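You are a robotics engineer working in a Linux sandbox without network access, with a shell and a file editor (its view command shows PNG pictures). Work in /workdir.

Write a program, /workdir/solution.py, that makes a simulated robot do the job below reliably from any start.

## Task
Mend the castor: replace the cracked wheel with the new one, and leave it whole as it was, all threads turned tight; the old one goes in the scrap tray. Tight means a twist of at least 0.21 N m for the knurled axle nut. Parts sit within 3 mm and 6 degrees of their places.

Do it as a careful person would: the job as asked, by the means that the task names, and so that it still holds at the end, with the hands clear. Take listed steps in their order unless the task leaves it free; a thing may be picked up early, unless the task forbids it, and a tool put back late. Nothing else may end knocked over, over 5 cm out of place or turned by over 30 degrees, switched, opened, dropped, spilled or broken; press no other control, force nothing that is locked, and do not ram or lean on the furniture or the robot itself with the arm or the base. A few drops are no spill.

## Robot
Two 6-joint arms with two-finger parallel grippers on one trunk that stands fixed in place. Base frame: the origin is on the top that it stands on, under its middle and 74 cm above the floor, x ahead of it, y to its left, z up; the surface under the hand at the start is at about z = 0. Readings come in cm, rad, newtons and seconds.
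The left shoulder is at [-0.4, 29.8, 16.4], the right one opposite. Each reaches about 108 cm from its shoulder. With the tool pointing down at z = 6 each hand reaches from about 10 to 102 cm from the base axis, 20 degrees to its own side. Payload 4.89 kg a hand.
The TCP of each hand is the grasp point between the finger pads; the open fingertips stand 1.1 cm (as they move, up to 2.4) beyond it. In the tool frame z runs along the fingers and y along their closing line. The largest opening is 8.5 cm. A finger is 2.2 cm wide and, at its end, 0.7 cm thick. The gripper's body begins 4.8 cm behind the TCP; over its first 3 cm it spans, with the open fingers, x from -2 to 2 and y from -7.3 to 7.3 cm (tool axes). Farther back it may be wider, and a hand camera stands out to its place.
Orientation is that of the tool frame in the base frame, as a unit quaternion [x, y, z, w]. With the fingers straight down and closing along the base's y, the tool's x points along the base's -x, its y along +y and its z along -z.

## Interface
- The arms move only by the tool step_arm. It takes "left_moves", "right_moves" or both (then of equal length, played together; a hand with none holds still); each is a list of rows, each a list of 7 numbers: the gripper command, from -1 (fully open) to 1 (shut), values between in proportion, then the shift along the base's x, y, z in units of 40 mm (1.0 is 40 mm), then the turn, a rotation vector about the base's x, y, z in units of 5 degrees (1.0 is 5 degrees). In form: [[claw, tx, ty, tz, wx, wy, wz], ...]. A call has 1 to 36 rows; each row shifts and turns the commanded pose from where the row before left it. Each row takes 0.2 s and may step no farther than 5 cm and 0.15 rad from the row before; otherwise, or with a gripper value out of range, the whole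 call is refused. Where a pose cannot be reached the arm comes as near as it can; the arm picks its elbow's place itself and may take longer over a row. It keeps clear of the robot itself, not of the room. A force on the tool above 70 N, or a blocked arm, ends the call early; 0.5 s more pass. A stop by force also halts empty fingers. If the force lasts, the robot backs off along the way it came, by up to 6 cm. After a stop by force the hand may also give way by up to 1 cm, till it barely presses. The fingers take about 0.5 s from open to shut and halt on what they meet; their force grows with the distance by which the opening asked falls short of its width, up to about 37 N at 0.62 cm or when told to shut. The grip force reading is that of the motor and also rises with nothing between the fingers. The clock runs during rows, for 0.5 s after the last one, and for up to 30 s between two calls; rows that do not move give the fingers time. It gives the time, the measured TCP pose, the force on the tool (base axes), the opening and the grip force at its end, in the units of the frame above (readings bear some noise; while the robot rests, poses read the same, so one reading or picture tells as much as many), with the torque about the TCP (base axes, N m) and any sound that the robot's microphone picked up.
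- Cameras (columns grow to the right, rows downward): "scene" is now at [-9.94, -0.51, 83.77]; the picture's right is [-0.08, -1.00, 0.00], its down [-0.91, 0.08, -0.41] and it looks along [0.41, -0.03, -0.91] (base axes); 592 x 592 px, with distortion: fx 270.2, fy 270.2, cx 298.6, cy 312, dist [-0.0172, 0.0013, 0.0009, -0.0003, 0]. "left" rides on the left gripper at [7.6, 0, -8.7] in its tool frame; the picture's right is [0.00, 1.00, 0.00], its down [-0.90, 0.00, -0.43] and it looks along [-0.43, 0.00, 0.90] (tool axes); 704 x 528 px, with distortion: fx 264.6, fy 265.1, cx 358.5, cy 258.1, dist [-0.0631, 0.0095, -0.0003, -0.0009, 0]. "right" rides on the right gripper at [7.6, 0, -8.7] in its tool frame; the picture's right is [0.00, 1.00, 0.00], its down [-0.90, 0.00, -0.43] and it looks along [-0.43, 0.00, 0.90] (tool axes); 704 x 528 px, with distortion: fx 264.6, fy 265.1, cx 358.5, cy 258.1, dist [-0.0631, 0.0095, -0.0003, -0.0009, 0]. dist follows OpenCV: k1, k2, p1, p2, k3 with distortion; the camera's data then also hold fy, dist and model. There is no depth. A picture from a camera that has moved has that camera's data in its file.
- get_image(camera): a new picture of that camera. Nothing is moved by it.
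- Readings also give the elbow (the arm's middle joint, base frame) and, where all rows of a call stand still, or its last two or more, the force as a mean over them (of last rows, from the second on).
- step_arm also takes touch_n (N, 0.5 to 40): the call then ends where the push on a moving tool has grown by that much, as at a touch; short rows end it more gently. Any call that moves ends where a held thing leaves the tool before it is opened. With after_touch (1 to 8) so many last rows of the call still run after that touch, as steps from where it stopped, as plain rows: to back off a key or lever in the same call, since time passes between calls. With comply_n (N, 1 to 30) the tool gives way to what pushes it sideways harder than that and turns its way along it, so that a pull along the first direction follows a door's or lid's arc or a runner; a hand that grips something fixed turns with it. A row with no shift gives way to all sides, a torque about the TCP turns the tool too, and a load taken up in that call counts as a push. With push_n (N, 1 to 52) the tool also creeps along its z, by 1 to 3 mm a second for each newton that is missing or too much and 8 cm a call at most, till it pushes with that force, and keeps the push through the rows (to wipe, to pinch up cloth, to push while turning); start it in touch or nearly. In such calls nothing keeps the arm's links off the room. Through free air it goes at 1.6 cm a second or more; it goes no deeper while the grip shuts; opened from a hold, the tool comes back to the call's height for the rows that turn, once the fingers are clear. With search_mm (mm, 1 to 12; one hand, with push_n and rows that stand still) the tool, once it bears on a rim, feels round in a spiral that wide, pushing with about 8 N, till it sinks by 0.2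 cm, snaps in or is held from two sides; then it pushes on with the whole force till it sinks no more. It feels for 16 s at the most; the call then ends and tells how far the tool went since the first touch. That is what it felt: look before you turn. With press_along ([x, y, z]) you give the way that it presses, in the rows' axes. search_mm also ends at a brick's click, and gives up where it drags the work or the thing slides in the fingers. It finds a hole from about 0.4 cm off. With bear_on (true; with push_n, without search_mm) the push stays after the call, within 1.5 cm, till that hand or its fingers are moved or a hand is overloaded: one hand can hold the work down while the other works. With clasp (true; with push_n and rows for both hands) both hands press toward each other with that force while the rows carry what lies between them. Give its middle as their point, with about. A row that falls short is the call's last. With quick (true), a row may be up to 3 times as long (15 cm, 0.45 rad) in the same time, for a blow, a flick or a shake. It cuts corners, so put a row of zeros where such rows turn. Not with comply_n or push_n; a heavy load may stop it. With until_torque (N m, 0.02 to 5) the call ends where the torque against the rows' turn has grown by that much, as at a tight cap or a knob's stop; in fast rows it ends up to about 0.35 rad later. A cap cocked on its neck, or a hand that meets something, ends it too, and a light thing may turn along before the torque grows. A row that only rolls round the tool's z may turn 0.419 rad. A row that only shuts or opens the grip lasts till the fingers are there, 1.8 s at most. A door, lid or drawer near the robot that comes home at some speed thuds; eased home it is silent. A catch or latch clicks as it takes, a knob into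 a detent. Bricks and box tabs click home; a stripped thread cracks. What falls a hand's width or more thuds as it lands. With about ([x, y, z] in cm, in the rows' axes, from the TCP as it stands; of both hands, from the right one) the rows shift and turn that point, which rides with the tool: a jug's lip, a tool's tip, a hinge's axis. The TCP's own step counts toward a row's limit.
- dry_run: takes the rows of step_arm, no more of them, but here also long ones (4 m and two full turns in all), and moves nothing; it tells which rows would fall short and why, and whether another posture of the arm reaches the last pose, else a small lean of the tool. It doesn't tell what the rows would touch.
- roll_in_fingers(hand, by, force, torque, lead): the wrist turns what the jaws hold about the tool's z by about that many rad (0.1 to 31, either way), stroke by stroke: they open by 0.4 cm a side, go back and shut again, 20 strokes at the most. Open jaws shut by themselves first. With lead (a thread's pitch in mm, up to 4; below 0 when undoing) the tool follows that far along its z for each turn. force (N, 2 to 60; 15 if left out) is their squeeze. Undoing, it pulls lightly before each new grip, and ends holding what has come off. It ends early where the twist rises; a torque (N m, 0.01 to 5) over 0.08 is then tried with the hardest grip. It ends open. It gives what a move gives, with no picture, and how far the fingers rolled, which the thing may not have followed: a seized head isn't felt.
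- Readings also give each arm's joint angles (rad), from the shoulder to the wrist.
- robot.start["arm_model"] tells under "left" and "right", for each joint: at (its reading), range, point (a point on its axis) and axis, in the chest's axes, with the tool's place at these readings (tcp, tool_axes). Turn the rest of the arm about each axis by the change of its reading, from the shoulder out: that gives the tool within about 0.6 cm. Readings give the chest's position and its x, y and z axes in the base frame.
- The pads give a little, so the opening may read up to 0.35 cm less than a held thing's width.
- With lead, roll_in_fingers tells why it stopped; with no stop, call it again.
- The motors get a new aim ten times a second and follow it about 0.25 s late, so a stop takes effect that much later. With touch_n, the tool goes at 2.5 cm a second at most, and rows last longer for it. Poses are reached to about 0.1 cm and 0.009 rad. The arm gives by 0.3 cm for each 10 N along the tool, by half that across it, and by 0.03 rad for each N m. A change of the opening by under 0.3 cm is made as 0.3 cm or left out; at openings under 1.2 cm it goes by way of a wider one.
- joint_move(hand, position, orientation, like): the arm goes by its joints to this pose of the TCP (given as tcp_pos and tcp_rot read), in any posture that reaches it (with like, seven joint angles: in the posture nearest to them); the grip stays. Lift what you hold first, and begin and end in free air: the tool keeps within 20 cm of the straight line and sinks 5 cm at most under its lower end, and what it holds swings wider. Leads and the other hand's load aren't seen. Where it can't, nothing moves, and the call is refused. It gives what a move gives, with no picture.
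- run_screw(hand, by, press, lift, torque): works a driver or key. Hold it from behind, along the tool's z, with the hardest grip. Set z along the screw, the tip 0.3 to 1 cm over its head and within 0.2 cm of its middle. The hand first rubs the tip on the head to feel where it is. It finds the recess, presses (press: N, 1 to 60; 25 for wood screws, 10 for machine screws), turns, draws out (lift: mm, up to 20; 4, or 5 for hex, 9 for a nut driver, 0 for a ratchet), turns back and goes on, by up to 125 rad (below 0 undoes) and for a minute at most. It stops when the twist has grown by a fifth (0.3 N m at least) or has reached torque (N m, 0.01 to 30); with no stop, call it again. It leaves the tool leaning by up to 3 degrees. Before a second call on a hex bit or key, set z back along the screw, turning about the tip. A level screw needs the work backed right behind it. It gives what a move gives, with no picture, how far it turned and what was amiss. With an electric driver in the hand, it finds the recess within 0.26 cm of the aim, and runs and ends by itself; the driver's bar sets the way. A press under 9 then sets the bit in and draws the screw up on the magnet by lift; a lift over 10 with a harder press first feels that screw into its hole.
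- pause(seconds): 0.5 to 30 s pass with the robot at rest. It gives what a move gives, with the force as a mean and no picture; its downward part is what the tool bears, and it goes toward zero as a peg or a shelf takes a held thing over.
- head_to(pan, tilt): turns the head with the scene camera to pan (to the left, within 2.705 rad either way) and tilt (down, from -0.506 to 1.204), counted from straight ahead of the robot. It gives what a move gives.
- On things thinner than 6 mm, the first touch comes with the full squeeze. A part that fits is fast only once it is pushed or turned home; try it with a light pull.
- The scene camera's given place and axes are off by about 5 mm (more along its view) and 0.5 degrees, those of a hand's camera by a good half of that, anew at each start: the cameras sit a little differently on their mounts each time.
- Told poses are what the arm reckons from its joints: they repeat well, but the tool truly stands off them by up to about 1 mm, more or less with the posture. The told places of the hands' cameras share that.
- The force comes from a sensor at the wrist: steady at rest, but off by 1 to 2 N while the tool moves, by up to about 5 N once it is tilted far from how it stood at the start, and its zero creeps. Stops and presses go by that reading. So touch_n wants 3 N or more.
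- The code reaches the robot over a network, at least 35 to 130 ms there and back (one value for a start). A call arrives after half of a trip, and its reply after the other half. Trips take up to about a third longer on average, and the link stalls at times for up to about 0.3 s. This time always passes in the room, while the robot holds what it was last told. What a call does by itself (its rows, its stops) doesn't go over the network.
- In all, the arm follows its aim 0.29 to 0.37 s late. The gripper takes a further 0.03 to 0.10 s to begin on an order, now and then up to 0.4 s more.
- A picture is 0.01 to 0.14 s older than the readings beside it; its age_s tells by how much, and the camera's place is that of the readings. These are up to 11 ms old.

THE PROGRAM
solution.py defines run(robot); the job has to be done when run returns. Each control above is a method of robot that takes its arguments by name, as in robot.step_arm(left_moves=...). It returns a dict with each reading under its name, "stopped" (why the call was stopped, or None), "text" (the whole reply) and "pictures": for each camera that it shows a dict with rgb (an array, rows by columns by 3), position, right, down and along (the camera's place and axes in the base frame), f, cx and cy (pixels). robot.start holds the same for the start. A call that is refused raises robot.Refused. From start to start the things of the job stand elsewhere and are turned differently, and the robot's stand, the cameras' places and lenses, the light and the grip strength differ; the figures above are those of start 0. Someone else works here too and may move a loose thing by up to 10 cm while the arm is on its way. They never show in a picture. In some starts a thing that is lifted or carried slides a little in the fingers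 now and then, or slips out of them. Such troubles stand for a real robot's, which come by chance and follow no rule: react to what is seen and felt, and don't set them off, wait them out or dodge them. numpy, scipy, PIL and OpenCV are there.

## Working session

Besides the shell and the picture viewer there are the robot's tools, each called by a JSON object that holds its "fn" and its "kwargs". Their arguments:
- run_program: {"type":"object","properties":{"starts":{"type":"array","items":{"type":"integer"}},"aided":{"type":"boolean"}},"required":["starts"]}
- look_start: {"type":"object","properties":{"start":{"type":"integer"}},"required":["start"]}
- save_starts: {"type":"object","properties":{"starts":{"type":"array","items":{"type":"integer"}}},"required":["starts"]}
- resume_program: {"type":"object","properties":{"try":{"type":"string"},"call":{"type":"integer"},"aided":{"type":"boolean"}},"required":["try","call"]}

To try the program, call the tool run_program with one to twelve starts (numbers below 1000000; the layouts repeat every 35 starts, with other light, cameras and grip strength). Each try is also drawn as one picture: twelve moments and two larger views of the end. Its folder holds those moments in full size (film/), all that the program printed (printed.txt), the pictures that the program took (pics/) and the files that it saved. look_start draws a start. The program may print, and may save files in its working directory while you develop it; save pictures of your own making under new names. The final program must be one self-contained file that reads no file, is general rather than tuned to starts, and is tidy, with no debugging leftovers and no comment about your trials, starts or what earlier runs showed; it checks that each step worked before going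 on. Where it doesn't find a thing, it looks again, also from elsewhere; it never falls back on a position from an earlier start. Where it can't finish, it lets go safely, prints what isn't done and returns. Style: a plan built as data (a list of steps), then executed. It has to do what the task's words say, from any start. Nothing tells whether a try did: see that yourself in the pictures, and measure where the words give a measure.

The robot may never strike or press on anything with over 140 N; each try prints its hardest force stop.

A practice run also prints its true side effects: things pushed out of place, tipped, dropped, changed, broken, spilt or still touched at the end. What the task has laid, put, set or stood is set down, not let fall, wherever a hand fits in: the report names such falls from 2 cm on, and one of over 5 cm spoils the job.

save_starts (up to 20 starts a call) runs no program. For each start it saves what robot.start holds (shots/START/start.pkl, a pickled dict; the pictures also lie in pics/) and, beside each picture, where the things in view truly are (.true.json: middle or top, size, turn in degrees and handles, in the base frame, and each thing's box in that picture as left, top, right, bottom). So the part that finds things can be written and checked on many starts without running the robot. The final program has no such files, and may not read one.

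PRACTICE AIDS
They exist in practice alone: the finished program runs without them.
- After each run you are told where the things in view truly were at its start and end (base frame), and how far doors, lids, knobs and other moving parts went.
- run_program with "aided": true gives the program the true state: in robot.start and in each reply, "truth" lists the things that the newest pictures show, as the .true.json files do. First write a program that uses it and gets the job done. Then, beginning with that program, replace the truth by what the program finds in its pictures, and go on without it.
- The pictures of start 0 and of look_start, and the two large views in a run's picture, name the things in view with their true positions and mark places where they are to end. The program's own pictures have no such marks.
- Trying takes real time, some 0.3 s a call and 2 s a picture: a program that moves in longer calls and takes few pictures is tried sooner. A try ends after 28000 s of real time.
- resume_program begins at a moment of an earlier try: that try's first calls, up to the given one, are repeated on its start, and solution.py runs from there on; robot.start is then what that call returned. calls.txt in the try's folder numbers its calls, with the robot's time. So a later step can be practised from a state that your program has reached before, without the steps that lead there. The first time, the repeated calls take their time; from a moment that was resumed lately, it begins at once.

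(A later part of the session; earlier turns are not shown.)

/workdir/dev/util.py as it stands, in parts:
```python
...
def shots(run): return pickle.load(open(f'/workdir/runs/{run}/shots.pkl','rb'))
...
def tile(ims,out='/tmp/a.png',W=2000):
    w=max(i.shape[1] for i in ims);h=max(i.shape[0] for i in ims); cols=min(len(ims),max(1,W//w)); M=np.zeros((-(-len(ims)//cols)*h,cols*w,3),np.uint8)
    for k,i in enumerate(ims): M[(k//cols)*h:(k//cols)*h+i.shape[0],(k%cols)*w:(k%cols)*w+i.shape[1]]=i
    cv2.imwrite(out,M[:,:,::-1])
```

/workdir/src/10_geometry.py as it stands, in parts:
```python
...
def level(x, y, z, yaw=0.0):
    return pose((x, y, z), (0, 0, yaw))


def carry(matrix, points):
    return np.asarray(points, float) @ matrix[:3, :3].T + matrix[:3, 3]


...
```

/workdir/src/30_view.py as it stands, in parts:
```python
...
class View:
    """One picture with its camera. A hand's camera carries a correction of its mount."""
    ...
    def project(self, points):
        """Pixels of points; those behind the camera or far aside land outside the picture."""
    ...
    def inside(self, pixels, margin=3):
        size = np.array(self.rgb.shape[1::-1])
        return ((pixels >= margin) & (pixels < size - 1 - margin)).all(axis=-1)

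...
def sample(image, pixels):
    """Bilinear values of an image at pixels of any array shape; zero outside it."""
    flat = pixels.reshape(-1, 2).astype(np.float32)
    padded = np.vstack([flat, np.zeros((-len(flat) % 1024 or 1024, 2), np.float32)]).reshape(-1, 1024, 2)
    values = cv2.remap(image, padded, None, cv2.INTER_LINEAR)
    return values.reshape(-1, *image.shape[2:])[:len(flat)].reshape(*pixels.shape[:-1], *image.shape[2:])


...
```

View /tmp/a.png

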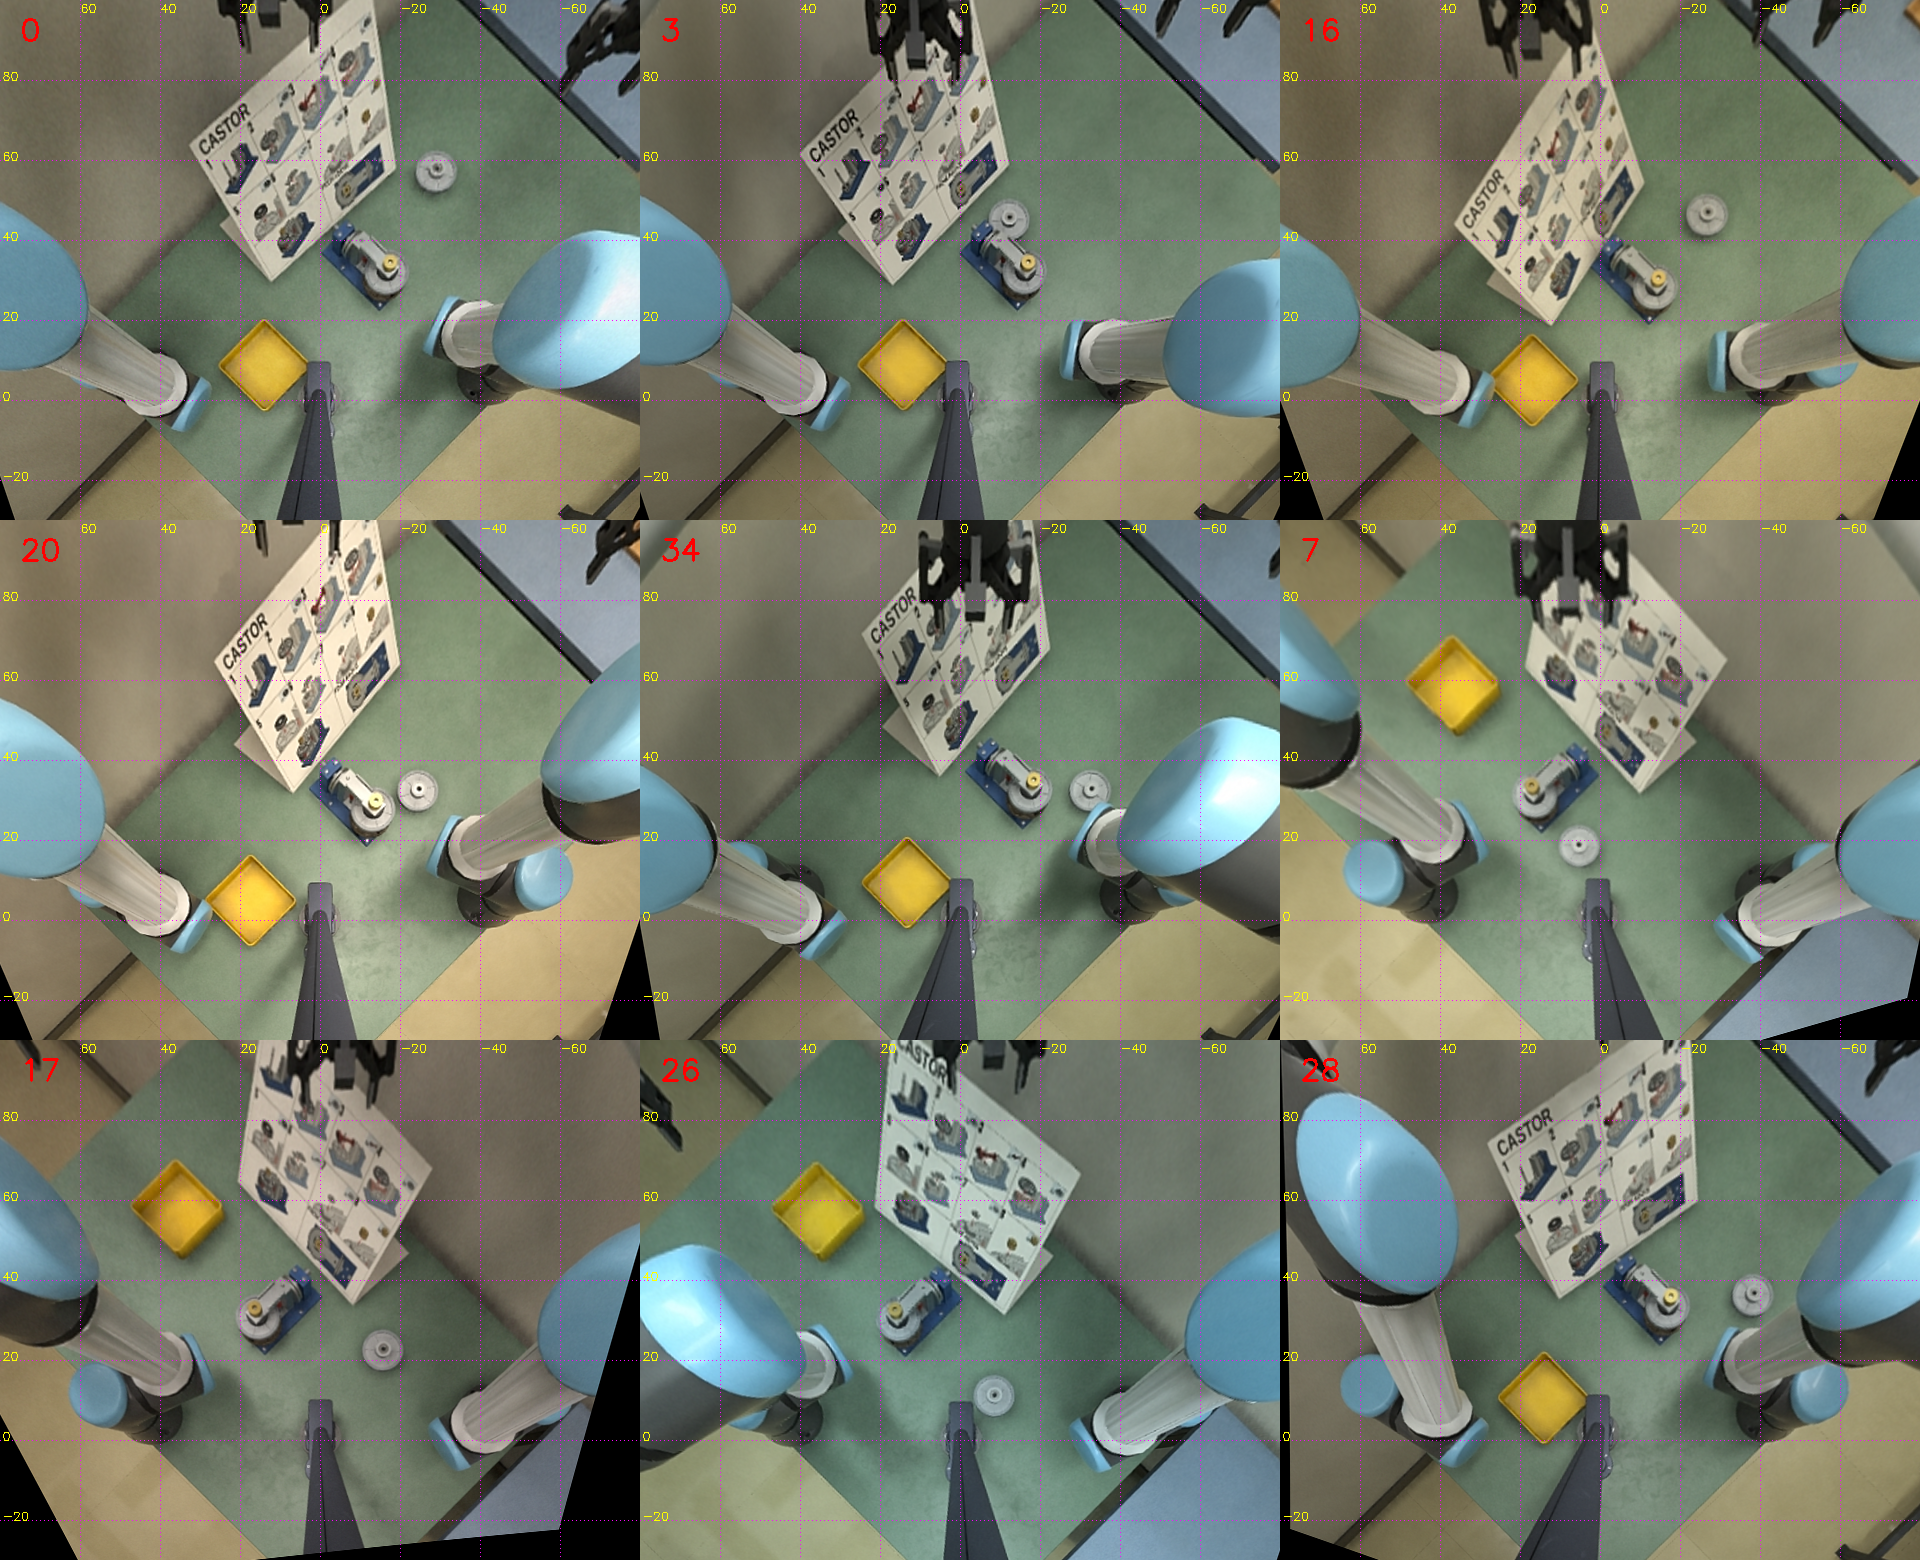

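```bash
cd /workdir && cat > dev/col1.py <<'E'
import sys; sys.path.insert(0,'/workdir/dev')
from util import *
np.set_printoptions(precision=2,suppress=True,linewidth=250)
def uvl(v,pts):
    px=v.project(np.array(pts,float)); ok=v.inside(px)
    if not ok.any(): return np.full(3,np.nan)
    c=np.log(sample(v.rgb,px[ok])+4); return np.median(np.c_[c[:,0]-c[:,1],c[:,2]-c[:,1],c.mean(1)],0)
def ring(c,r,z): 
    a=np.arange(16)*np.pi/8; return np.c_[c[0]+r*np.cos(a),c[1]+r*np.sin(a),a*0+z]
for n in range(35):
    if n==10: continue
    st=pickle.load(open(f'shots/{n}/start.pkl','rb'))
    T={t['name']:t for t in json.load(open(glob.glob(f'shots/{n}/pics/*scene*.true.json')[0]))['things']}
    nut=T['knurled axle nut']; C=level(*nut['centre'][:2],0,np.radians(nut['yaw']+90)); w=T['new wheel']['centre']; tr=T['scrap tray'].get('top') or T['scrap tray']['centre']
    for cam in ('scene','right' if nut['centre'][1]<0 else 'left'):
        v=View(st['pictures'][cam]); t=uvl(v,ring(w,8,0))
        print(n,cam[0],'table',t,'wheel',uvl(v,ring(w,3.2,1.9))-t,'tray',uvl(v,ring(tr,3,.4))-t,'nut',uvl(v,ring(nut['centre'],.9,12.2))-t,'base',uvl(v,carry(C,[(s,y,.7) for s in (0,4,8,12) for y in (3.5*np.sign(-nut['centre'][1]),)]))-t)
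E
python3 dev/col1.py
```

```text
0 s table [-0.17 -0.18  4.77] wheel [0.16 0.16 0.35] tray [ 0.33 -0.78  0.24] nut [ 0.25 -0.18  0.4 ] base [-0.06  0.45 -0.61]
0 r table [-0.26 -0.14  4.85] wheel [0.15 0.16 0.37] tray [nan nan nan] nut [ 0.32 -0.45 -0.02] base [ 0.12  0.14 -0.66]
1 s table [-0.12 -0.22  4.58] wheel [0.15 0.16 0.35] tray [ 0.36 -0.89  0.26] nut [ 0.27 -0.24  0.54] base [-0.11  0.5  -0.6 ]
1 r table [-0.12 -0.19  4.7 ] wheel [0.14 0.16 0.31] tray [nan nan nan] nut [nan nan nan] base [ 0.14  0.1  -0.57]
2 s table [-0.14 -0.23  4.68] wheel [0.14 0.16 0.21] tray [ 0.36 -0.91  0.2 ] nut [ 0.21 -0.03  0.29] base [ 0.06  0.22 -0.98]
2 r table [-0.08 -0.24  4.8 ] wheel [0.14 0.16 0.32] tray [nan nan nan] nut [ 0.29 -0.42 -0.09] base [ 0.14  0.13 -0.54]
3 s table [-0.16 -0.17  4.74] wheel [0.14 0.15 0.29] tray [ 0.35 -0.88  0.2 ] nut [ 0.25 -0.16  0.19] base [-0.01  0.33 -0.91]
3 r table [-0.19 -0.13  4.81] wheel [0.15 0.14 0.37] tray [nan nan nan] nut [ 0.31 -0.42  0.31] base [0.15 0.12 0.39]
4 s table [-0.19 -0.13  4.95] wheel [0.14 0.14 0.33] tray [ 0.31 -0.86  0.2 ] nut [ 0.3  -0.35 -0.01] base [-0.12  0.47 -0.58]
4 r table [-0.08 -0.13  4.88] wheel [0.11 0.11 0.29] tray [nan nan nan] nut [nan nan nan] base [ 0.06  0.08 -0.67]
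5 s table [-0.14 -0.15  4.85] wheel [0.12 0.14 0.27] tray [ 0.33 -0.9   0.1 ] nut [ 0.18 -0.15  0.44] base [-0.12  0.48 -0.71]
5 r table [-0.13 -0.13  4.87] wheel [0.13 0.13 0.3 ] tray [nan nan nan] nut [ 0.27 -0.38 -0.07] base [ 0.13  0.1  -0.9 ]
6 s table [-0.08 -0.18  4.79] wheel [0.12 0.13 0.19] tray [ 0.33 -0.92  0.07] nut [ 0.16 -0.03  0.51] base [-0.14  0.44 -0.71]
6 r table [-0.09 -0.17  4.81] wheel [0.11 0.13 0.31] tray [nan nan nan] nut [nan nan nan] base [ 0.09  0.11 -0.31]
7 s table [-0.15 -0.17  4.91] wheel [0.12 0.13 0.31] tray [ 0.33 -1.06  0.07] nut [ 0.26 -0.26 -0.02] base [-0.07  0.18 -0.49]
7 l table [nan nan nan] wheel [nan nan nan] tray [nan nan nan] nut [nan nan nan] base [nan nan nan]
8 s table [-0.17 -0.17  4.74] wheel [0.14 0.15 0.24] tray [ 0.36 -0.88  0.16] nut [ 0.24 -0.19  0.5 ] base [-0.15  0.38 -0.77]
8 r table [-0.12 -0.22  4.59] wheel [0.15 0.17 0.34] tray [nan nan nan] nut [nan nan nan] base [nan nan nan]
9 s table [-0.16 -0.15  4.89] wheel [0.13 0.14 0.29] tray [ 0.31 -0.84  0.13] nut [ 0.16 -0.12  0.32] base [-0.06  0.4  -0.77]
9 r table [-0.1  -0.17  4.93] wheel [0.14 0.15 0.34] tray [nan nan nan] nut [ 0.3  -0.44  0.02] base [ 0.14  0.13 -0.18]
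11 s table [-0.15 -0.16  4.79] wheel [0.14 0.15 0.31] tray [ 0.36 -0.88  0.17] nut [ 0.24 -0.16  0.4 ] base [-0.05  0.41 -0.69]
11 r table [-0.13 -0.17  4.94] wheel [0.14 0.15 0.33] tray [nan nan nan] nut [nan nan nan] base [ 0.14  0.11 -0.88]
12 s table [-0.14 -0.2   4.68] wheel [0.15 0.15 0.35] tray [ 0.36 -0.88  0.21] nut [ 0.28 -0.31  0.05] base [-0.16  0.5  -0.55]
12 r table [-0.11 -0.17  4.91] wheel [0.11 0.12 0.27] tray [nan nan nan] nut [nan nan nan] base [ 0.09  0.13 -0.61]
13 s table [-0.17 -0.13  4.92] wheel [0.13 0.15 0.17] tray [ 0.34 -0.84  0.19] nut [ 0.19 -0.01  0.11] base [-0.12  0.46 -0.69]
13 r table [-0.15 -0.11  4.81] wheel [0.15 0.14 0.34] tray [nan nan nan] nut [ 0.31 -0.45  0.12] base [ 0.14  0.12 -0.22]
14 s table [-0.21 -0.1   4.73] wheel [0.14 0.13 0.32] tray [ 0.36 -1.01  0.1 ] nut [ 0.24 -0.15  0.2 ] base [-0.14  0.45 -0.68]
14 l table [nan nan nan] wheel [nan nan nan] tray [nan nan nan] nut [nan nan nan] base [nan nan nan]
15 s table [-0.13 -0.22  4.76] wheel [0.13 0.16 0.32] tray [ 0.33 -0.89  0.16] nut [ 0.21 -0.25  0.4 ] base [-0.15  0.52 -0.7 ]
15 r table [-0.14 -0.2   4.92] wheel [0.14 0.15 0.33] tray [nan nan nan] nut [ 0.31 -0.42  0.09] base [ 0.15  0.16 -0.26]
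16 s table [-0.13 -0.25  4.76] wheel [0.14 0.16 0.32] tray [ 0.33 -0.87  0.19] nut [ 0.27 -0.31  0.33] base [-0.12  0.48 -0.52]
16 r table [-0.08 -0.12  5.02] wheel [0.1  0.11 0.26] tray [nan nan nan] nut [nan nan nan] base [0.1  0.1  0.27]
17 s table [-0.12 -0.18  4.66] wheel [0.15 0.16 0.33] tray [ 0.36 -0.99  0.19] nut [ 0.29 -0.35  0.22] base [-0.13  0.5  -0.64]
17 l table [nan nan nan] wheel [nan nan nan] tray [nan nan nan] nut [nan nan nan] base [nan nan nan]
18 s table [-0.13 -0.18  4.67] wheel [0.14 0.15 0.34] tray [ 0.35 -0.9   0.14] nut [ 0.26 -0.33  0.14] base [-0.17  0.4  -0.73]
18 r table [-0.13 -0.18  4.58] wheel [0.14 0.16 0.34] tray [nan nan nan] nut [nan nan nan] base [nan nan nan]
19 s table [-0.13 -0.18  4.79] wheel [0.13 0.15 0.3 ] tray [ 0.34 -0.92  0.12] nut [ 0.21 -0.21  0.52] base [-0.12  0.47 -0.75]
19 r table [-0.15 -0.2   4.92] wheel [0.14 0.16 0.33] tray [nan nan nan] nut [ 0.33 -0.46 -0.32] base [ 0.15  0.15 -0.6 ]
20 s table [-0.07 -0.19  5.05] wheel [0.11 0.12 0.29] tray [ 0.22 -0.85  0.05] nut [ 0.08 -0.08  0.4 ] base [-0.12  0.44 -0.71]
20 r table [-0.12 -0.17  4.93] wheel [0.12 0.13 0.33] tray [nan nan nan] nut [nan nan nan] base [nan nan nan]
21 s table [-0.18 -0.15  4.81] wheel [0.15 0.16 0.36] tray [ 0.35 -0.86  0.14] nut [ 0.25 -0.28  0.39] base [-0.16  0.48 -0.71]
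21 r table [-0.17 -0.13  4.94] wheel [0.14 0.15 0.33] tray [nan nan nan] nut [ 0.32 -0.42 -0.31] base [ 0.14  0.15 -0.97]
22 s table [-0.15 -0.15  4.84] wheel [0.13 0.14 0.33] tray [ 0.34 -0.87  0.12] nut [ 0.22 -0.25  0.24] base [-0.13  0.33 -0.72]
22 r table [-0.12 -0.2   4.72] wheel [0.14 0.15 0.3 ] tray [nan nan nan] nut [nan nan nan] base [ 0.14  0.1  -0.63]
23 s table [-0.13 -0.25  4.68] wheel [0.14 0.17 0.37] tray [ 0.35 -0.9   0.22] nut [ 0.23 -0.16  0.47] base [-0.03  0.43 -0.63]
23 r table [-0.13 -0.26  4.89] wheel [0.15 0.17 0.34] tray [nan nan nan] nut [nan nan nan] base [nan nan nan]
24 s table [-0.09 -0.24  4.94] wheel [0.12 0.15 0.33] tray [ 0.28 -0.81  0.13] nut [ 0.11 -0.06  0.49] base [-0.14  0.48 -0.66]
24 r table [-0.17 -0.21  4.86] wheel [0.13 0.15 0.33] tray [nan nan nan] nut [nan nan nan] base [ 0.09  0.13 -0.1 ]
25 s table [-0.17 -0.13  4.78] wheel [0.14 0.15 0.3 ] tray [ 0.35 -0.96  0.14] nut [ 0.26 -0.21  0.2 ] base [-0.15  0.41 -0.7 ]
25 l table [-0.11 -0.14  4.86] wheel [0.08 0.16 0.31] tray [ 0.27 -0.94  0.18] nut [ 0.25 -0.42  0.12] base [ 0.1   0.17 -0.65]
26 s table [-0.27 -0.13  4.75] wheel [0.14 0.15 0.34] tray [ 0.37 -1.06  0.12] nut [ 0.28 -0.28  0.18] base [-0.17  0.52 -0.62]
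26 l table [nan nan nan] wheel [nan nan nan] tray [nan nan nan] nut [nan nan nan] base [nan nan nan]
27 s table [-0.18 -0.21  4.68] wheel [0.15 0.16 0.25] tray [ 0.37 -0.88  0.2 ] nut [ 0.23 -0.07  0.33] base [ 0.03  0.27 -0.81]
27 r table [-0.12 -0.24  4.81] wheel [0.15 0.16 0.35] tray [nan nan nan] nut [nan nan nan] base [nan nan nan]
28 s table [-0.17 -0.16  4.77] wheel [0.13 0.15 0.34] tray [ 0.34 -0.9   0.1 ] nut [ 0.22 -0.22  0.28] base [-0.16  0.41 -0.78]
28 r table [-0.11 -0.16  4.88] wheel [0.11 0.13 0.34] tray [nan nan nan] nut [nan nan nan] base [ 0.11  0.03 -0.67]
29 s table [-0.17 -0.14  4.8 ] wheel [0.15 0.15 0.33] tray [ 0.34 -0.78  0.31] nut [ 0.26 -0.25  0.36] base [-0.06  0.45 -0.56]
29 r table [-0.14 -0.14  4.83] wheel [0.14 0.14 0.32] tray [nan nan nan] nut [ 0.29 -0.35  0.13] base [ 0.06  0.11 -0.54]
30 s table [-0.13 -0.16  4.68] wheel [0.13 0.13 0.33] tray [ 0.35 -1.02  0.08] nut [ 0.28 -0.31  0.16] base [-0.13  0.48 -0.76]
30 l table [nan nan nan] wheel [nan nan nan] tray [nan nan nan] nut [nan nan nan] base [nan nan nan]
31 s table [-0.15 -0.2   4.72] wheel [0.14 0.15 0.21] tray [ 0.37 -0.89  0.21] nut [0.16 0.11 0.31] base [ 0.02  0.3  -0.73]
31 r table [-0.18 -0.17  4.8 ] wheel [0.15 0.15 0.35] tray [nan nan nan] nut [nan nan nan] base [ 0.15  0.13 -0.53]
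32 s table [-0.08 -0.18  4.89] wheel [0.13 0.14 0.33] tray [ 0.33 -0.9   0.09] nut [ 0.16 -0.22  0.41] base [-0.14  0.46 -0.75]
32 r table [-0.13 -0.14  4.94] wheel [0.13 0.14 0.32] tray [nan nan nan] nut [ 0.31 -0.47 -0.11] base [ 0.13  0.13 -0.3 ]
33 s table [-0.15 -0.18  4.73] wheel [0.13 0.15 0.29] tray [ 0.35 -0.93  0.07] nut [ 0.21 -0.17  0.46] base [-0.16  0.51 -0.68]
33 r table [ 0.1  -0.32  4.72] wheel [0.13 0.16 0.31] tray [nan nan nan] nut [ 0.33 -0.51 -0.34] base [ 0.17  0.11 -0.92]
34 s table [-0.16 -0.18  4.88] wheel [0.12 0.15 0.3 ] tray [ 0.33 -0.9   0.1 ] nut [ 0.26 -0.32  0.34] base [-0.15  0.47 -0.64]
34 r table [-0.06 -0.21  4.95] wheel [0.11 0.13 0.32] tray [nan nan nan] nut [ 0.29 -0.5  -0.29] base [ 0.1   0.13 -1.09]
```

```bash
cd /workdir && python3 - <<'E'
import sys; sys.path.insert(0,'/workdir/dev')
from util import *
ims=[]
for n in (0,3,7,16,17,26,28,34):
    st=pickle.load(open(f'shots/{n}/start.pkl','rb'))
    ims.append(cv2.resize(np.asarray(st['pictures']['left' if n in (7,17,26) else 'right']['rgb'])[:,:,:3],None,fx=.7,fy=.7,interpolation=cv2.INTER_AREA))
S=shots('007_start0'); print([s['tag'] for s in S])
for s in S:
    if s['tag'].endswith('laid') or 'bare' in s['tag']: ims.append(cv2.resize(np.asarray(s['pic']['rgb'])[:,:,:3],None,fx=.7,fy=.7,interpolation=cv2.INTER_AREA))
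tile(ims)
E
```

```text
['roll0', 'roll1', 'roll2', 'nut_inhand', 'nut_down', 'nut_laid', 'washer_before', 'washer_around', 'washer_grip', 'washer_inhand', 'washer_down', 'washer_laid', 'plate_before', 'plate_around', 'plate_grip', 'plate_inhand', 'plate_down', 'plate_laid', 'guard_before', 'guard_around', 'guard_grip', 'guard_inhand', 'guard_down', 'guard_laid', 'outer_before', 'outer_around', 'outer_grip', 'outer_inhand', 'outer_down', 'outer_laid', 'brakeon45', 'brakeon135', 'brakeon-45', 'brakeon-135', 'brake_before', 'brake_around', 'brake_grip', 'brake_inhand', 'brake_down', 'brake_laid', 'crackon45', 'crackon135', 'crackon-45', 'crackon-135', 'cracked_before', 'cracked_around', 'cracked_grip', 'cracked_inhand', 'cracked_down', 'cracked_laid', 'bare45', 'bare135', 'bare-45', 'bare-135', 'bareside', 'bareside', 'bareside', 'over', 'over']
```

View /tmp/a.png

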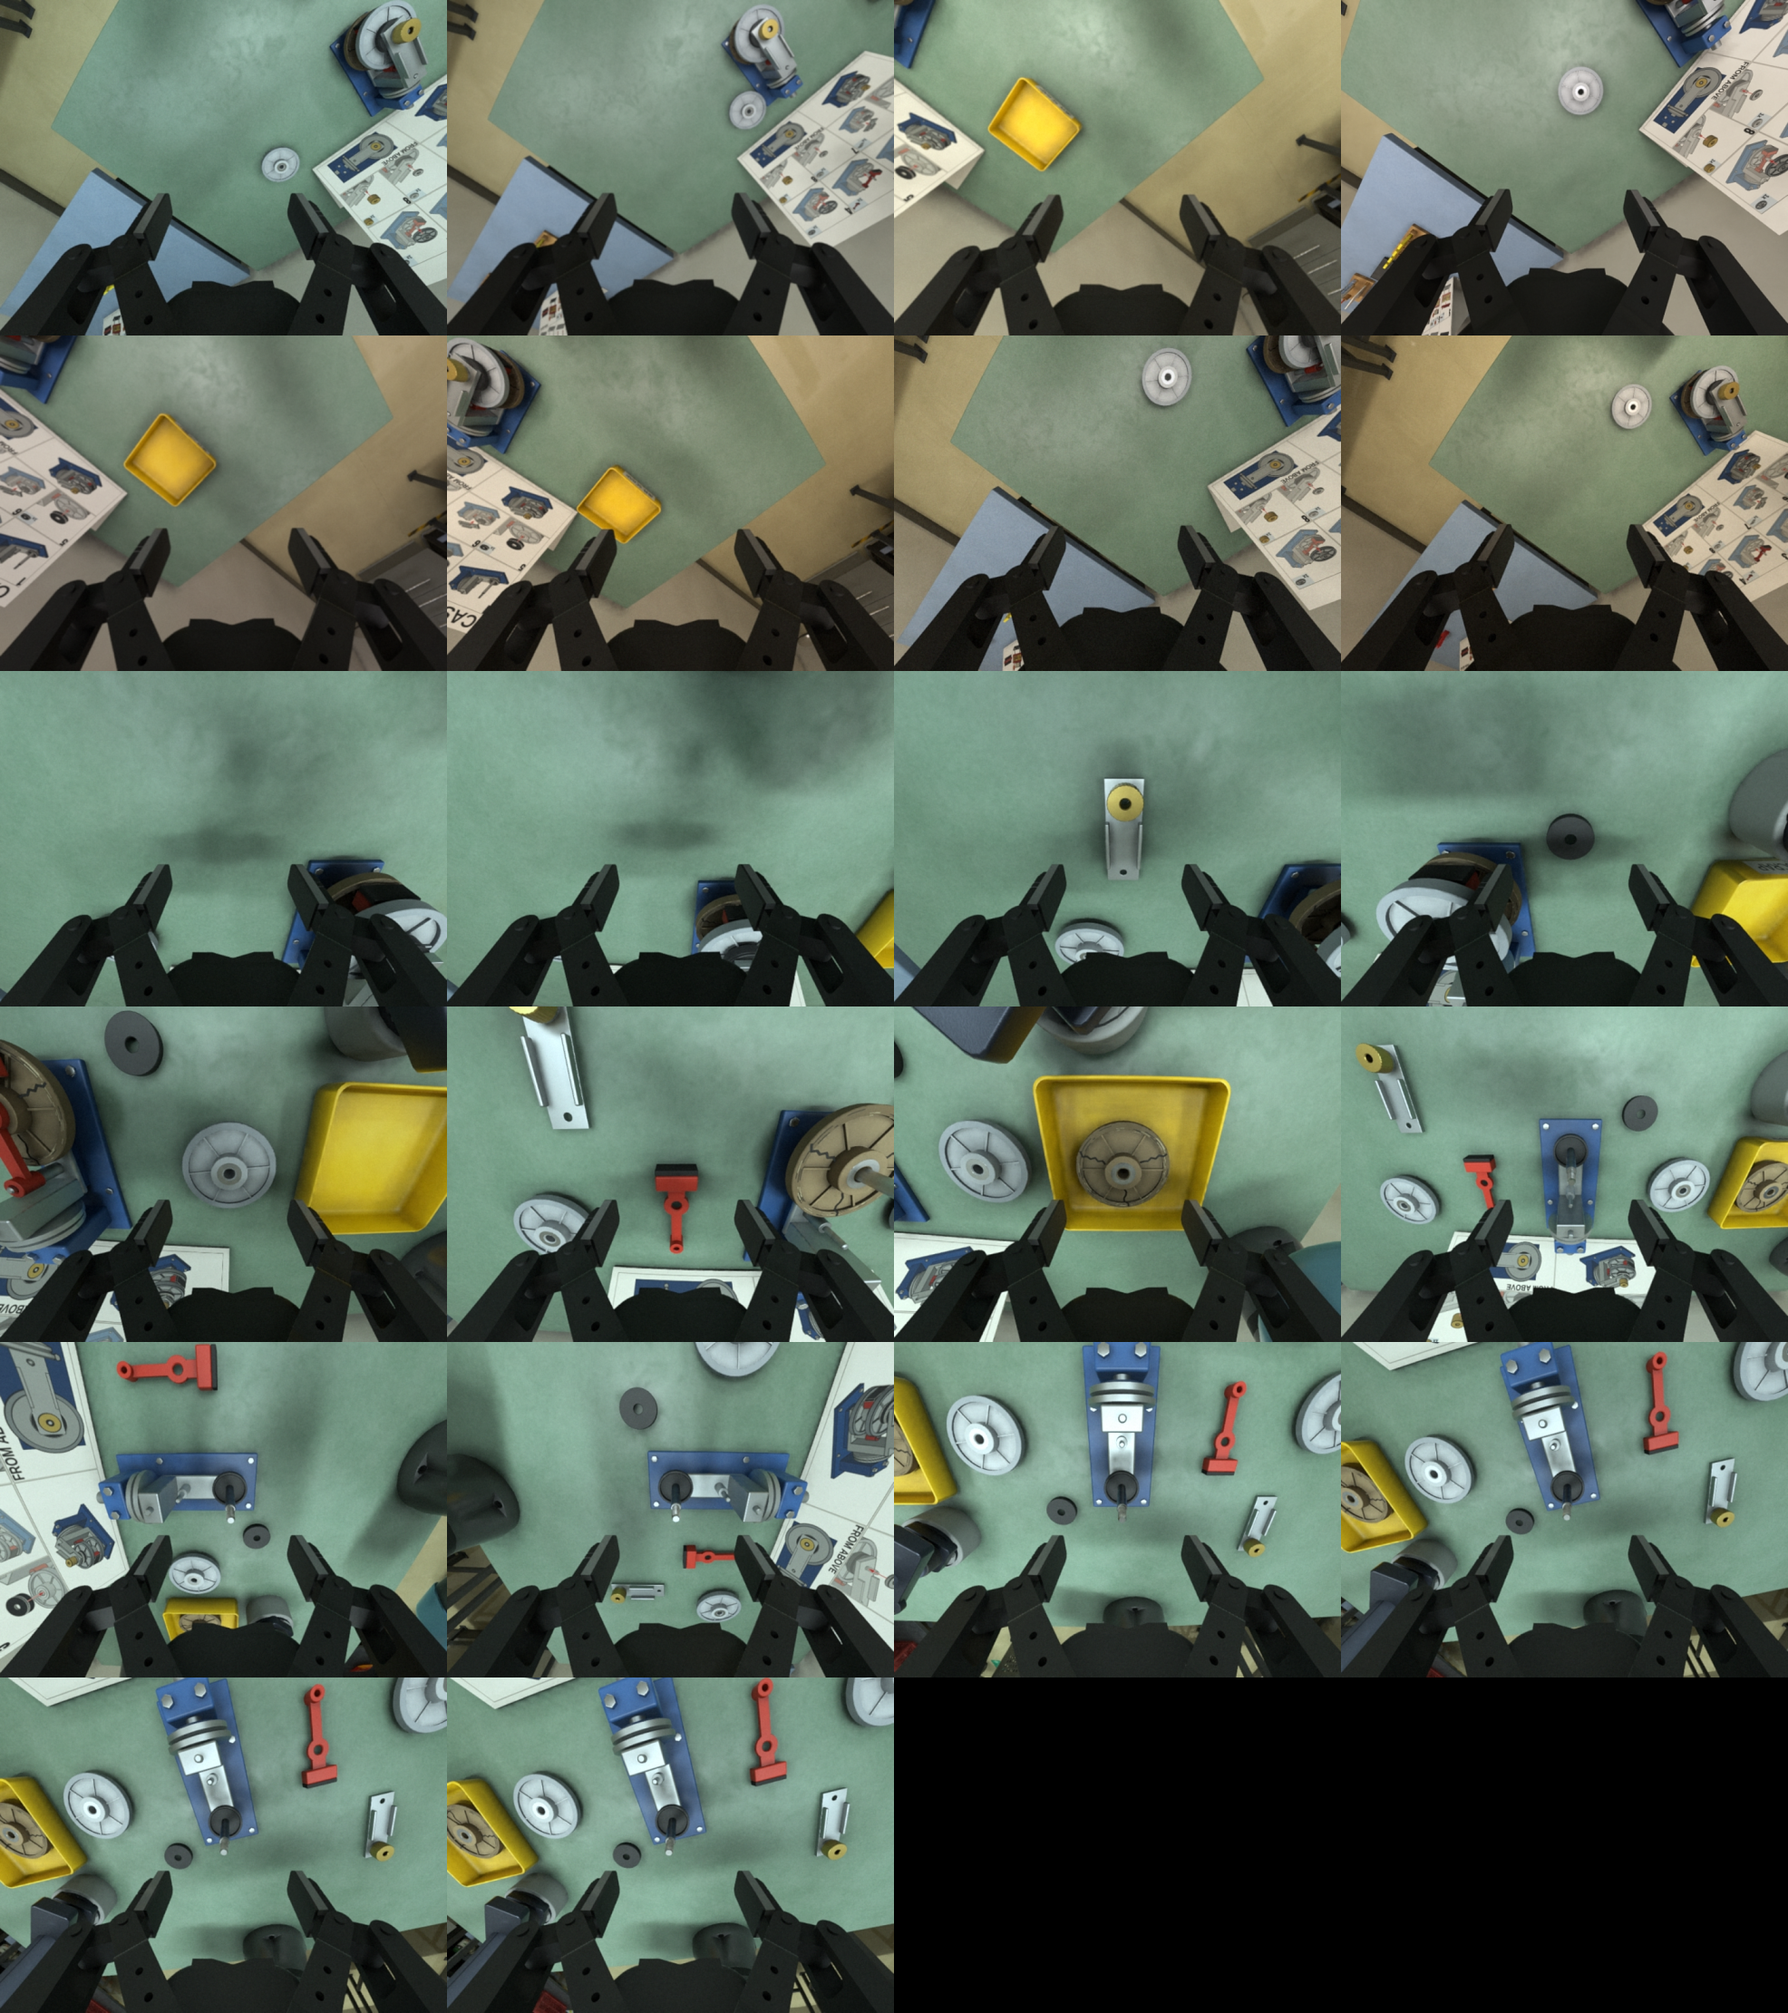

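```bash
cd /workdir && python3 - <<'E'
import sys; sys.path.insert(0,'/workdir/dev')
from util import *
st=pickle.load(open('shots/0/start.pkl','rb'))
print(st.keys()); import pprint; pprint.pprint(st['arm_model'],width=200)
def feats(rgb):
    c=np.log(cv2.GaussianBlur(rgb,(0,0),1.2)+4); u=c[...,0]-c[...,1]; v=c[...,2]-c[...,1]
    return np.dstack([-(u+v)/2,(u-v)/2,c.mean(-1)])
def table(f):
    g,y,l=f.reshape(-1,3).T; ok=(l>3.9)
    h,ge,ye=np.histogram2d(g[ok],y[ok],bins=(np.arange(.085,.26,.01),np.arange(-.25,.3,.01)))
    h=ndimage.gaussian_filter(h,1.5,mode='constant'); i,j=np.unravel_index(h.argmax(),h.shape)
    near=ok&(abs(g-ge[i])<.03)&(abs(y-ye[j])<.03)
    return np.median(f.reshape(-1,3)[near],0)
ims=[]
pics=[pickle.load(open(f'shots/{n}/start.pkl','rb'))['pictures'][c] for n,c in ((0,'scene'),(20,'scene'),(17,'left'),(33,'right'),(16,'right'))]+[s['pic'] for s in shots('007_start0') if s['tag'] in('bare135','plate_laid','cracked_laid')]
for p in pics:
    rgb=np.asarray(p['rgb'])[:,:,:3].astype(np.float32); f=feats(rgb); t=table(f); print(t)
    d=f-t
    for a in (rgb,np.repeat((d[...,:1]+.2)/.3*255,3,2),np.repeat((d[...,1:2]+.15)/.3*255,3,2)):
        ims.append(cv2.resize(np.clip(a,0,255).astype(np.uint8),(330,260),interpolation=cv2.INTER_AREA))
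tile(ims)
for n in range(35):
    if n==10: continue
    P=pickle.load(open(f'shots/{n}/start.pkl','rb'))['pictures']
    print(n,[np.round(table(feats(np.asarray(P[c]['rgb'])[:,:,:3].astype(np.float32))),2).tolist() for c in ('scene','left','right')])
E
```

```text
dict_keys(['stopped', 'text', 't', 'left_tcp_pos', 'left_tcp_rot', 'left_ft_force', 'left_torque', 'left_opening', 'left_grip_force', 'left_joint angles', 'left_elbow', 'right_tcp_pos', 'right_tcp_rot', 'right_ft_force', 'right_torque', 'right_opening', 'right_grip_force', 'right_joint angles', 'right_elbow', 'chest position', 'chest axes', 'head pan, tilt', 'pictures', 'arm_model'])
{'left': {'at': [0.48607, 0.10681, 0.00017, 1.41599, 1.52315, 1.57027, 0.48642],
          'axis': [[0.0, 0.0, -1.0], [0.4671, 0.8842, 0.0], [0.0, 0.0, 0.0], [0.4671, 0.8842, 0.0], [-0.4671, -0.8842, 0.0], [0.8842, -0.4671, 0.0004], [-0.0001, 0.0007, 1.0]],
          'point': [[6.0, 42.0, 0.0], [-0.45, 29.8, 0.0], [-0.45, 29.8, 0.0], [9.68, 39.26, 42.26], [44.3, 20.97, 44.14], [38.37, 9.74, 44.14], [47.21, 5.07, 34.14]],
          'range': [[-2.96706, 2.96706], [-1.65806, 1.95477], [0.0, 0.0], [0.03491, 2.86234], [-1.15192, 4.76475], [-2.96706, 2.96706], [-3.05433, 3.05433]],
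          'slides': [False, False, False, False, False, False, False],
          'tcp': [47.21, 5.06, 19.94],
          'tool_axes': [[-1.0, -0.0005, -0.0001], [-0.0005, 1.0, -0.0007], [0.0001, -0.0007, -1.0]]},
 'right': {'at': [-0.3824, -0.3187, 0.0, 1.88391, 1.56312, 1.56905, -0.3817],
           'axis': [[0.0, 0.0, 1.0], [0.3731, 0.9278, 0.0], [0.0, 0.0, 0.0], [0.3731, 0.9278, 0.0], [-0.3731, -0.9278, 0.0], [-0.9278, 0.3731, 0.0023], [-0.0014, 0.0025, -1.0]],
           'point': [[6.0, -42.0, 0.0], [11.15, -29.2, 0.0], [11.15, -29.2, 0.0], [-6.09, -36.38, 40.36], [30.28, -51.01, 40.58], [35.02, -39.22, 40.58], [44.28, -42.93, 30.56]],
           'range': [[-2.96706, 2.96706], [-1.65806, 1.95477], [0.0, 0.0], [0.03491, 2.86234], [-1.15192, 4.76475], [-2.96706, 2.96706], [-3.05433, 3.05433]],
           'slides': [False, False, False, False, False, False, False],
           'tcp': [44.26, -42.9, 16.35],
           'tool_axes': [[-1.0, 0.0006, 0.0014], [0.0006, 1.0, 0.0025], [-0.0014, 0.0025, -1.0]]}}
[0.11647034 0.1914661  4.8902154 ]
[0.10369873 0.22434545 5.0704207 ]
[0.12562513 0.0082972  4.800902  ]
[0.10765362 0.2187643  4.678659  ]
[0.12451243 0.02005005 4.9900546 ]
[ 0.18834877 -0.05925226  4.907267  ]
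[ 0.1742217  -0.05047548  5.0230494 ]
[ 0.18878245 -0.05893302  4.881691  ]
0 [[0.11999999731779099, 0.1899999976158142, 4.889999866485596], [0.1599999964237213, 0.019999999552965164, 4.980000019073486], [0.18000000715255737, -0.05999999865889549, 4.920000076293945]]
1 [[0.10999999940395355, 0.23000000417232513, 4.75], [0.14000000059604645, 0.05999999865889549, 4.650000095367432], [0.14000000059604645, 0.03999999910593033, 4.75]]
2 [[0.18000000715255737, 0.03999999910593033, 4.670000076293945], [0.17000000178813934, 0.03999999910593033, 4.789999961853027], [0.14000000059604645, 0.07999999821186066, 4.800000190734863]]
3 [[0.11999999731779099, 0.1899999976158142, 4.809999942779541], [0.15000000596046448, 0.019999999552965164, 4.929999828338623], [0.12999999523162842, -0.019999999552965164, 4.940000057220459]]
4 [[0.11999999731779099, 0.15000000596046448, 5.070000171661377], [0.15000000596046448, -0.029999999329447746, 4.75], [0.14000000059604645, 0.029999999329447746, 4.75]]
5 [[0.10999999940395355, 0.18000000715255737, 4.900000095367432], [0.10999999940395355, 0.05000000074505806, 4.949999809265137], [0.11999999731779099, -0.0, 4.940000057220459]]
6 [[0.10000000149011612, 0.2199999988079071, 4.860000133514404], [0.15000000596046448, 0.03999999910593033, 4.920000076293945], [0.15000000596046448, 0.05000000074505806, 4.769999980926514]]
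7 [[0.11999999731779099, 0.18000000715255737, 5.110000133514404], [0.17000000178813934, 0.019999999552965164, 4.940000057220459], [0.17000000178813934, 0.019999999552965164, 4.920000076293945]]
8 [[0.11999999731779099, 0.18000000715255737, 4.889999866485596], [0.15000000596046448, 0.019999999552965164, 4.769999980926514], [0.15000000596046448, 0.05000000074505806, 4.650000095367432]]
9 [[0.10999999940395355, 0.17000000178813934, 4.889999866485596], [0.12999999523162842, 0.009999999776482582, 4.980000019073486], [0.10999999940395355, 0.03999999910593033, 5.019999980926514]]
11 [[0.10999999940395355, 0.1899999976158142, 4.940000057220459], [0.1599999964237213, 0.0, 4.860000133514404], [0.12999999523162842, 0.029999999329447746, 5.03000020980835]]
12 [[0.11999999731779099, 0.20999999344348907, 4.909999847412109], [0.1599999964237213, 0.05000000074505806, 4.809999942779541], [0.1599999964237213, 0.029999999329447746, 4.880000114440918]]
13 [[0.10000000149011612, 0.1599999964237213, 5.099999904632568], [0.1599999964237213, 0.019999999552965164, 4.829999923706055], [0.10000000149011612, -0.009999999776482582, 4.880000114440918]]
14 [[0.12999999523162842, 0.14000000059604645, 4.909999847412109], [0.11999999731779099, 0.23999999463558197, 4.71999979019165], [0.17000000178813934, 0.019999999552965164, 4.679999828338623]]
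15 [[0.17000000178813934, 0.03999999910593033, 4.730000019073486], [0.17000000178813934, 0.019999999552965164, 4.670000076293945], [0.15000000596046448, 0.03999999910593033, 5.010000228881836]]
16 [[0.14000000059604645, 0.23999999463558197, 4.940000057220459], [0.15000000596046448, 0.07000000029802322, 4.909999847412109], [0.11999999731779099, 0.019999999552965164, 4.989999771118164]]
17 [[0.12999999523162842, 0.03999999910593033, 4.739999771118164], [0.12999999523162842, 0.009999999776482582, 4.800000190734863], [0.15000000596046448, 0.03999999910593033, 5.019999980926514]]
18 [[0.10999999940395355, 0.20999999344348907, 4.769999980926514], [0.14000000059604645, 0.03999999910593033, 4.78000020980835], [0.15000000596046448, 0.019999999552965164, 4.610000133514404]]
19 [[0.11999999731779099, 0.20000000298023224, 4.869999885559082], [0.14000000059604645, 0.029999999329447746, 4.960000038146973], [0.1599999964237213, 0.029999999329447746, 4.949999809265137]]
20 [[0.10000000149011612, 0.2199999988079071, 5.070000171661377], [0.14000000059604645, 0.009999999776482582, 4.909999847412109], [0.12999999523162842, 0.029999999329447746, 4.96999979019165]]
21 [[0.10999999940395355, 0.17000000178813934, 4.96999979019165], [0.14000000059604645, 0.0, 4.730000019073486], [0.14000000059604645, -0.019999999552965164, 4.940000057220459]]
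22 [[0.10999999940395355, 0.18000000715255737, 4.949999809265137], [0.12999999523162842, 0.09000000357627869, 4.840000152587891], [0.15000000596046448, 0.05000000074505806, 4.760000228881836]]
23 [[0.14000000059604645, 0.23999999463558197, 4.840000152587891], [0.18000000715255737, 0.09000000357627869, 4.78000020980835], [0.1599999964237213, 0.07000000029802322, 4.989999771118164]]
24 [[0.12999999523162842, 0.23000000417232513, 5.050000190734863], [0.1599999964237213, 0.07999999821186066, 4.940000057220459], [0.18000000715255737, 0.019999999552965164, 4.869999885559082]]
25 [[0.09000000357627869, 0.1599999964237213, 4.989999771118164], [0.12999999523162842, -0.019999999552965164, 4.960000038146973], [0.1599999964237213, -0.03999999910593033, 4.889999866485596]]
26 [[0.09000000357627869, 0.019999999552965164, 4.800000190734863], [0.15000000596046448, 0.05000000074505806, 4.809999942779541], [0.17000000178813934, 0.03999999910593033, 4.869999885559082]]
27 [[0.12999999523162842, 0.20000000298023224, 4.940000057220459], [0.17000000178813934, 0.029999999329447746, 4.760000228881836], [0.17000000178813934, 0.05999999865889549, 4.840000152587891]]
28 [[0.11999999731779099, 0.17000000178813934, 4.849999904632568], [0.14000000059604645, 0.05000000074505806, 4.880000114440918], [0.15000000596046448, 0.029999999329447746, 4.840000152587891]]
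29 [[0.10000000149011612, 0.17000000178813934, 4.880000114440918], [0.15000000596046448, -0.03999999910593033, 4.769999980926514], [0.14000000059604645, 0.0, 4.78000020980835]]
30 [[0.10999999940395355, 0.20000000298023224, 4.800000190734863], [0.15000000596046448, 0.0, 4.710000038146973], [0.15000000596046448, 0.0, 4.900000095367432]]
31 [[0.11999999731779099, 0.20999999344348907, 4.909999847412109], [0.17000000178813934, -0.0, 4.800000190734863], [0.1599999964237213, -0.0, 4.889999866485596]]
32 [[0.12999999523162842, 0.05999999865889549, 4.869999885559082], [0.10999999940395355, 0.019999999552965164, 4.989999771118164], [0.10999999940395355, 0.009999999776482582, 5.070000171661377]]
33 [[0.1599999964237213, 0.009999999776482582, 4.659999847412109], [0.15000000596046448, 0.05999999865889549, 4.800000190734863], [0.10999999940395355, 0.2199999988079071, 4.679999828338623]]
34 [[0.14000000059604645, 0.1899999976158142, 4.840000152587891], [0.20000000298023224, 0.05999999865889549, 4.519999980926514], [0.1599999964237213, 0.07000000029802322, 4.829999923706055]]
```

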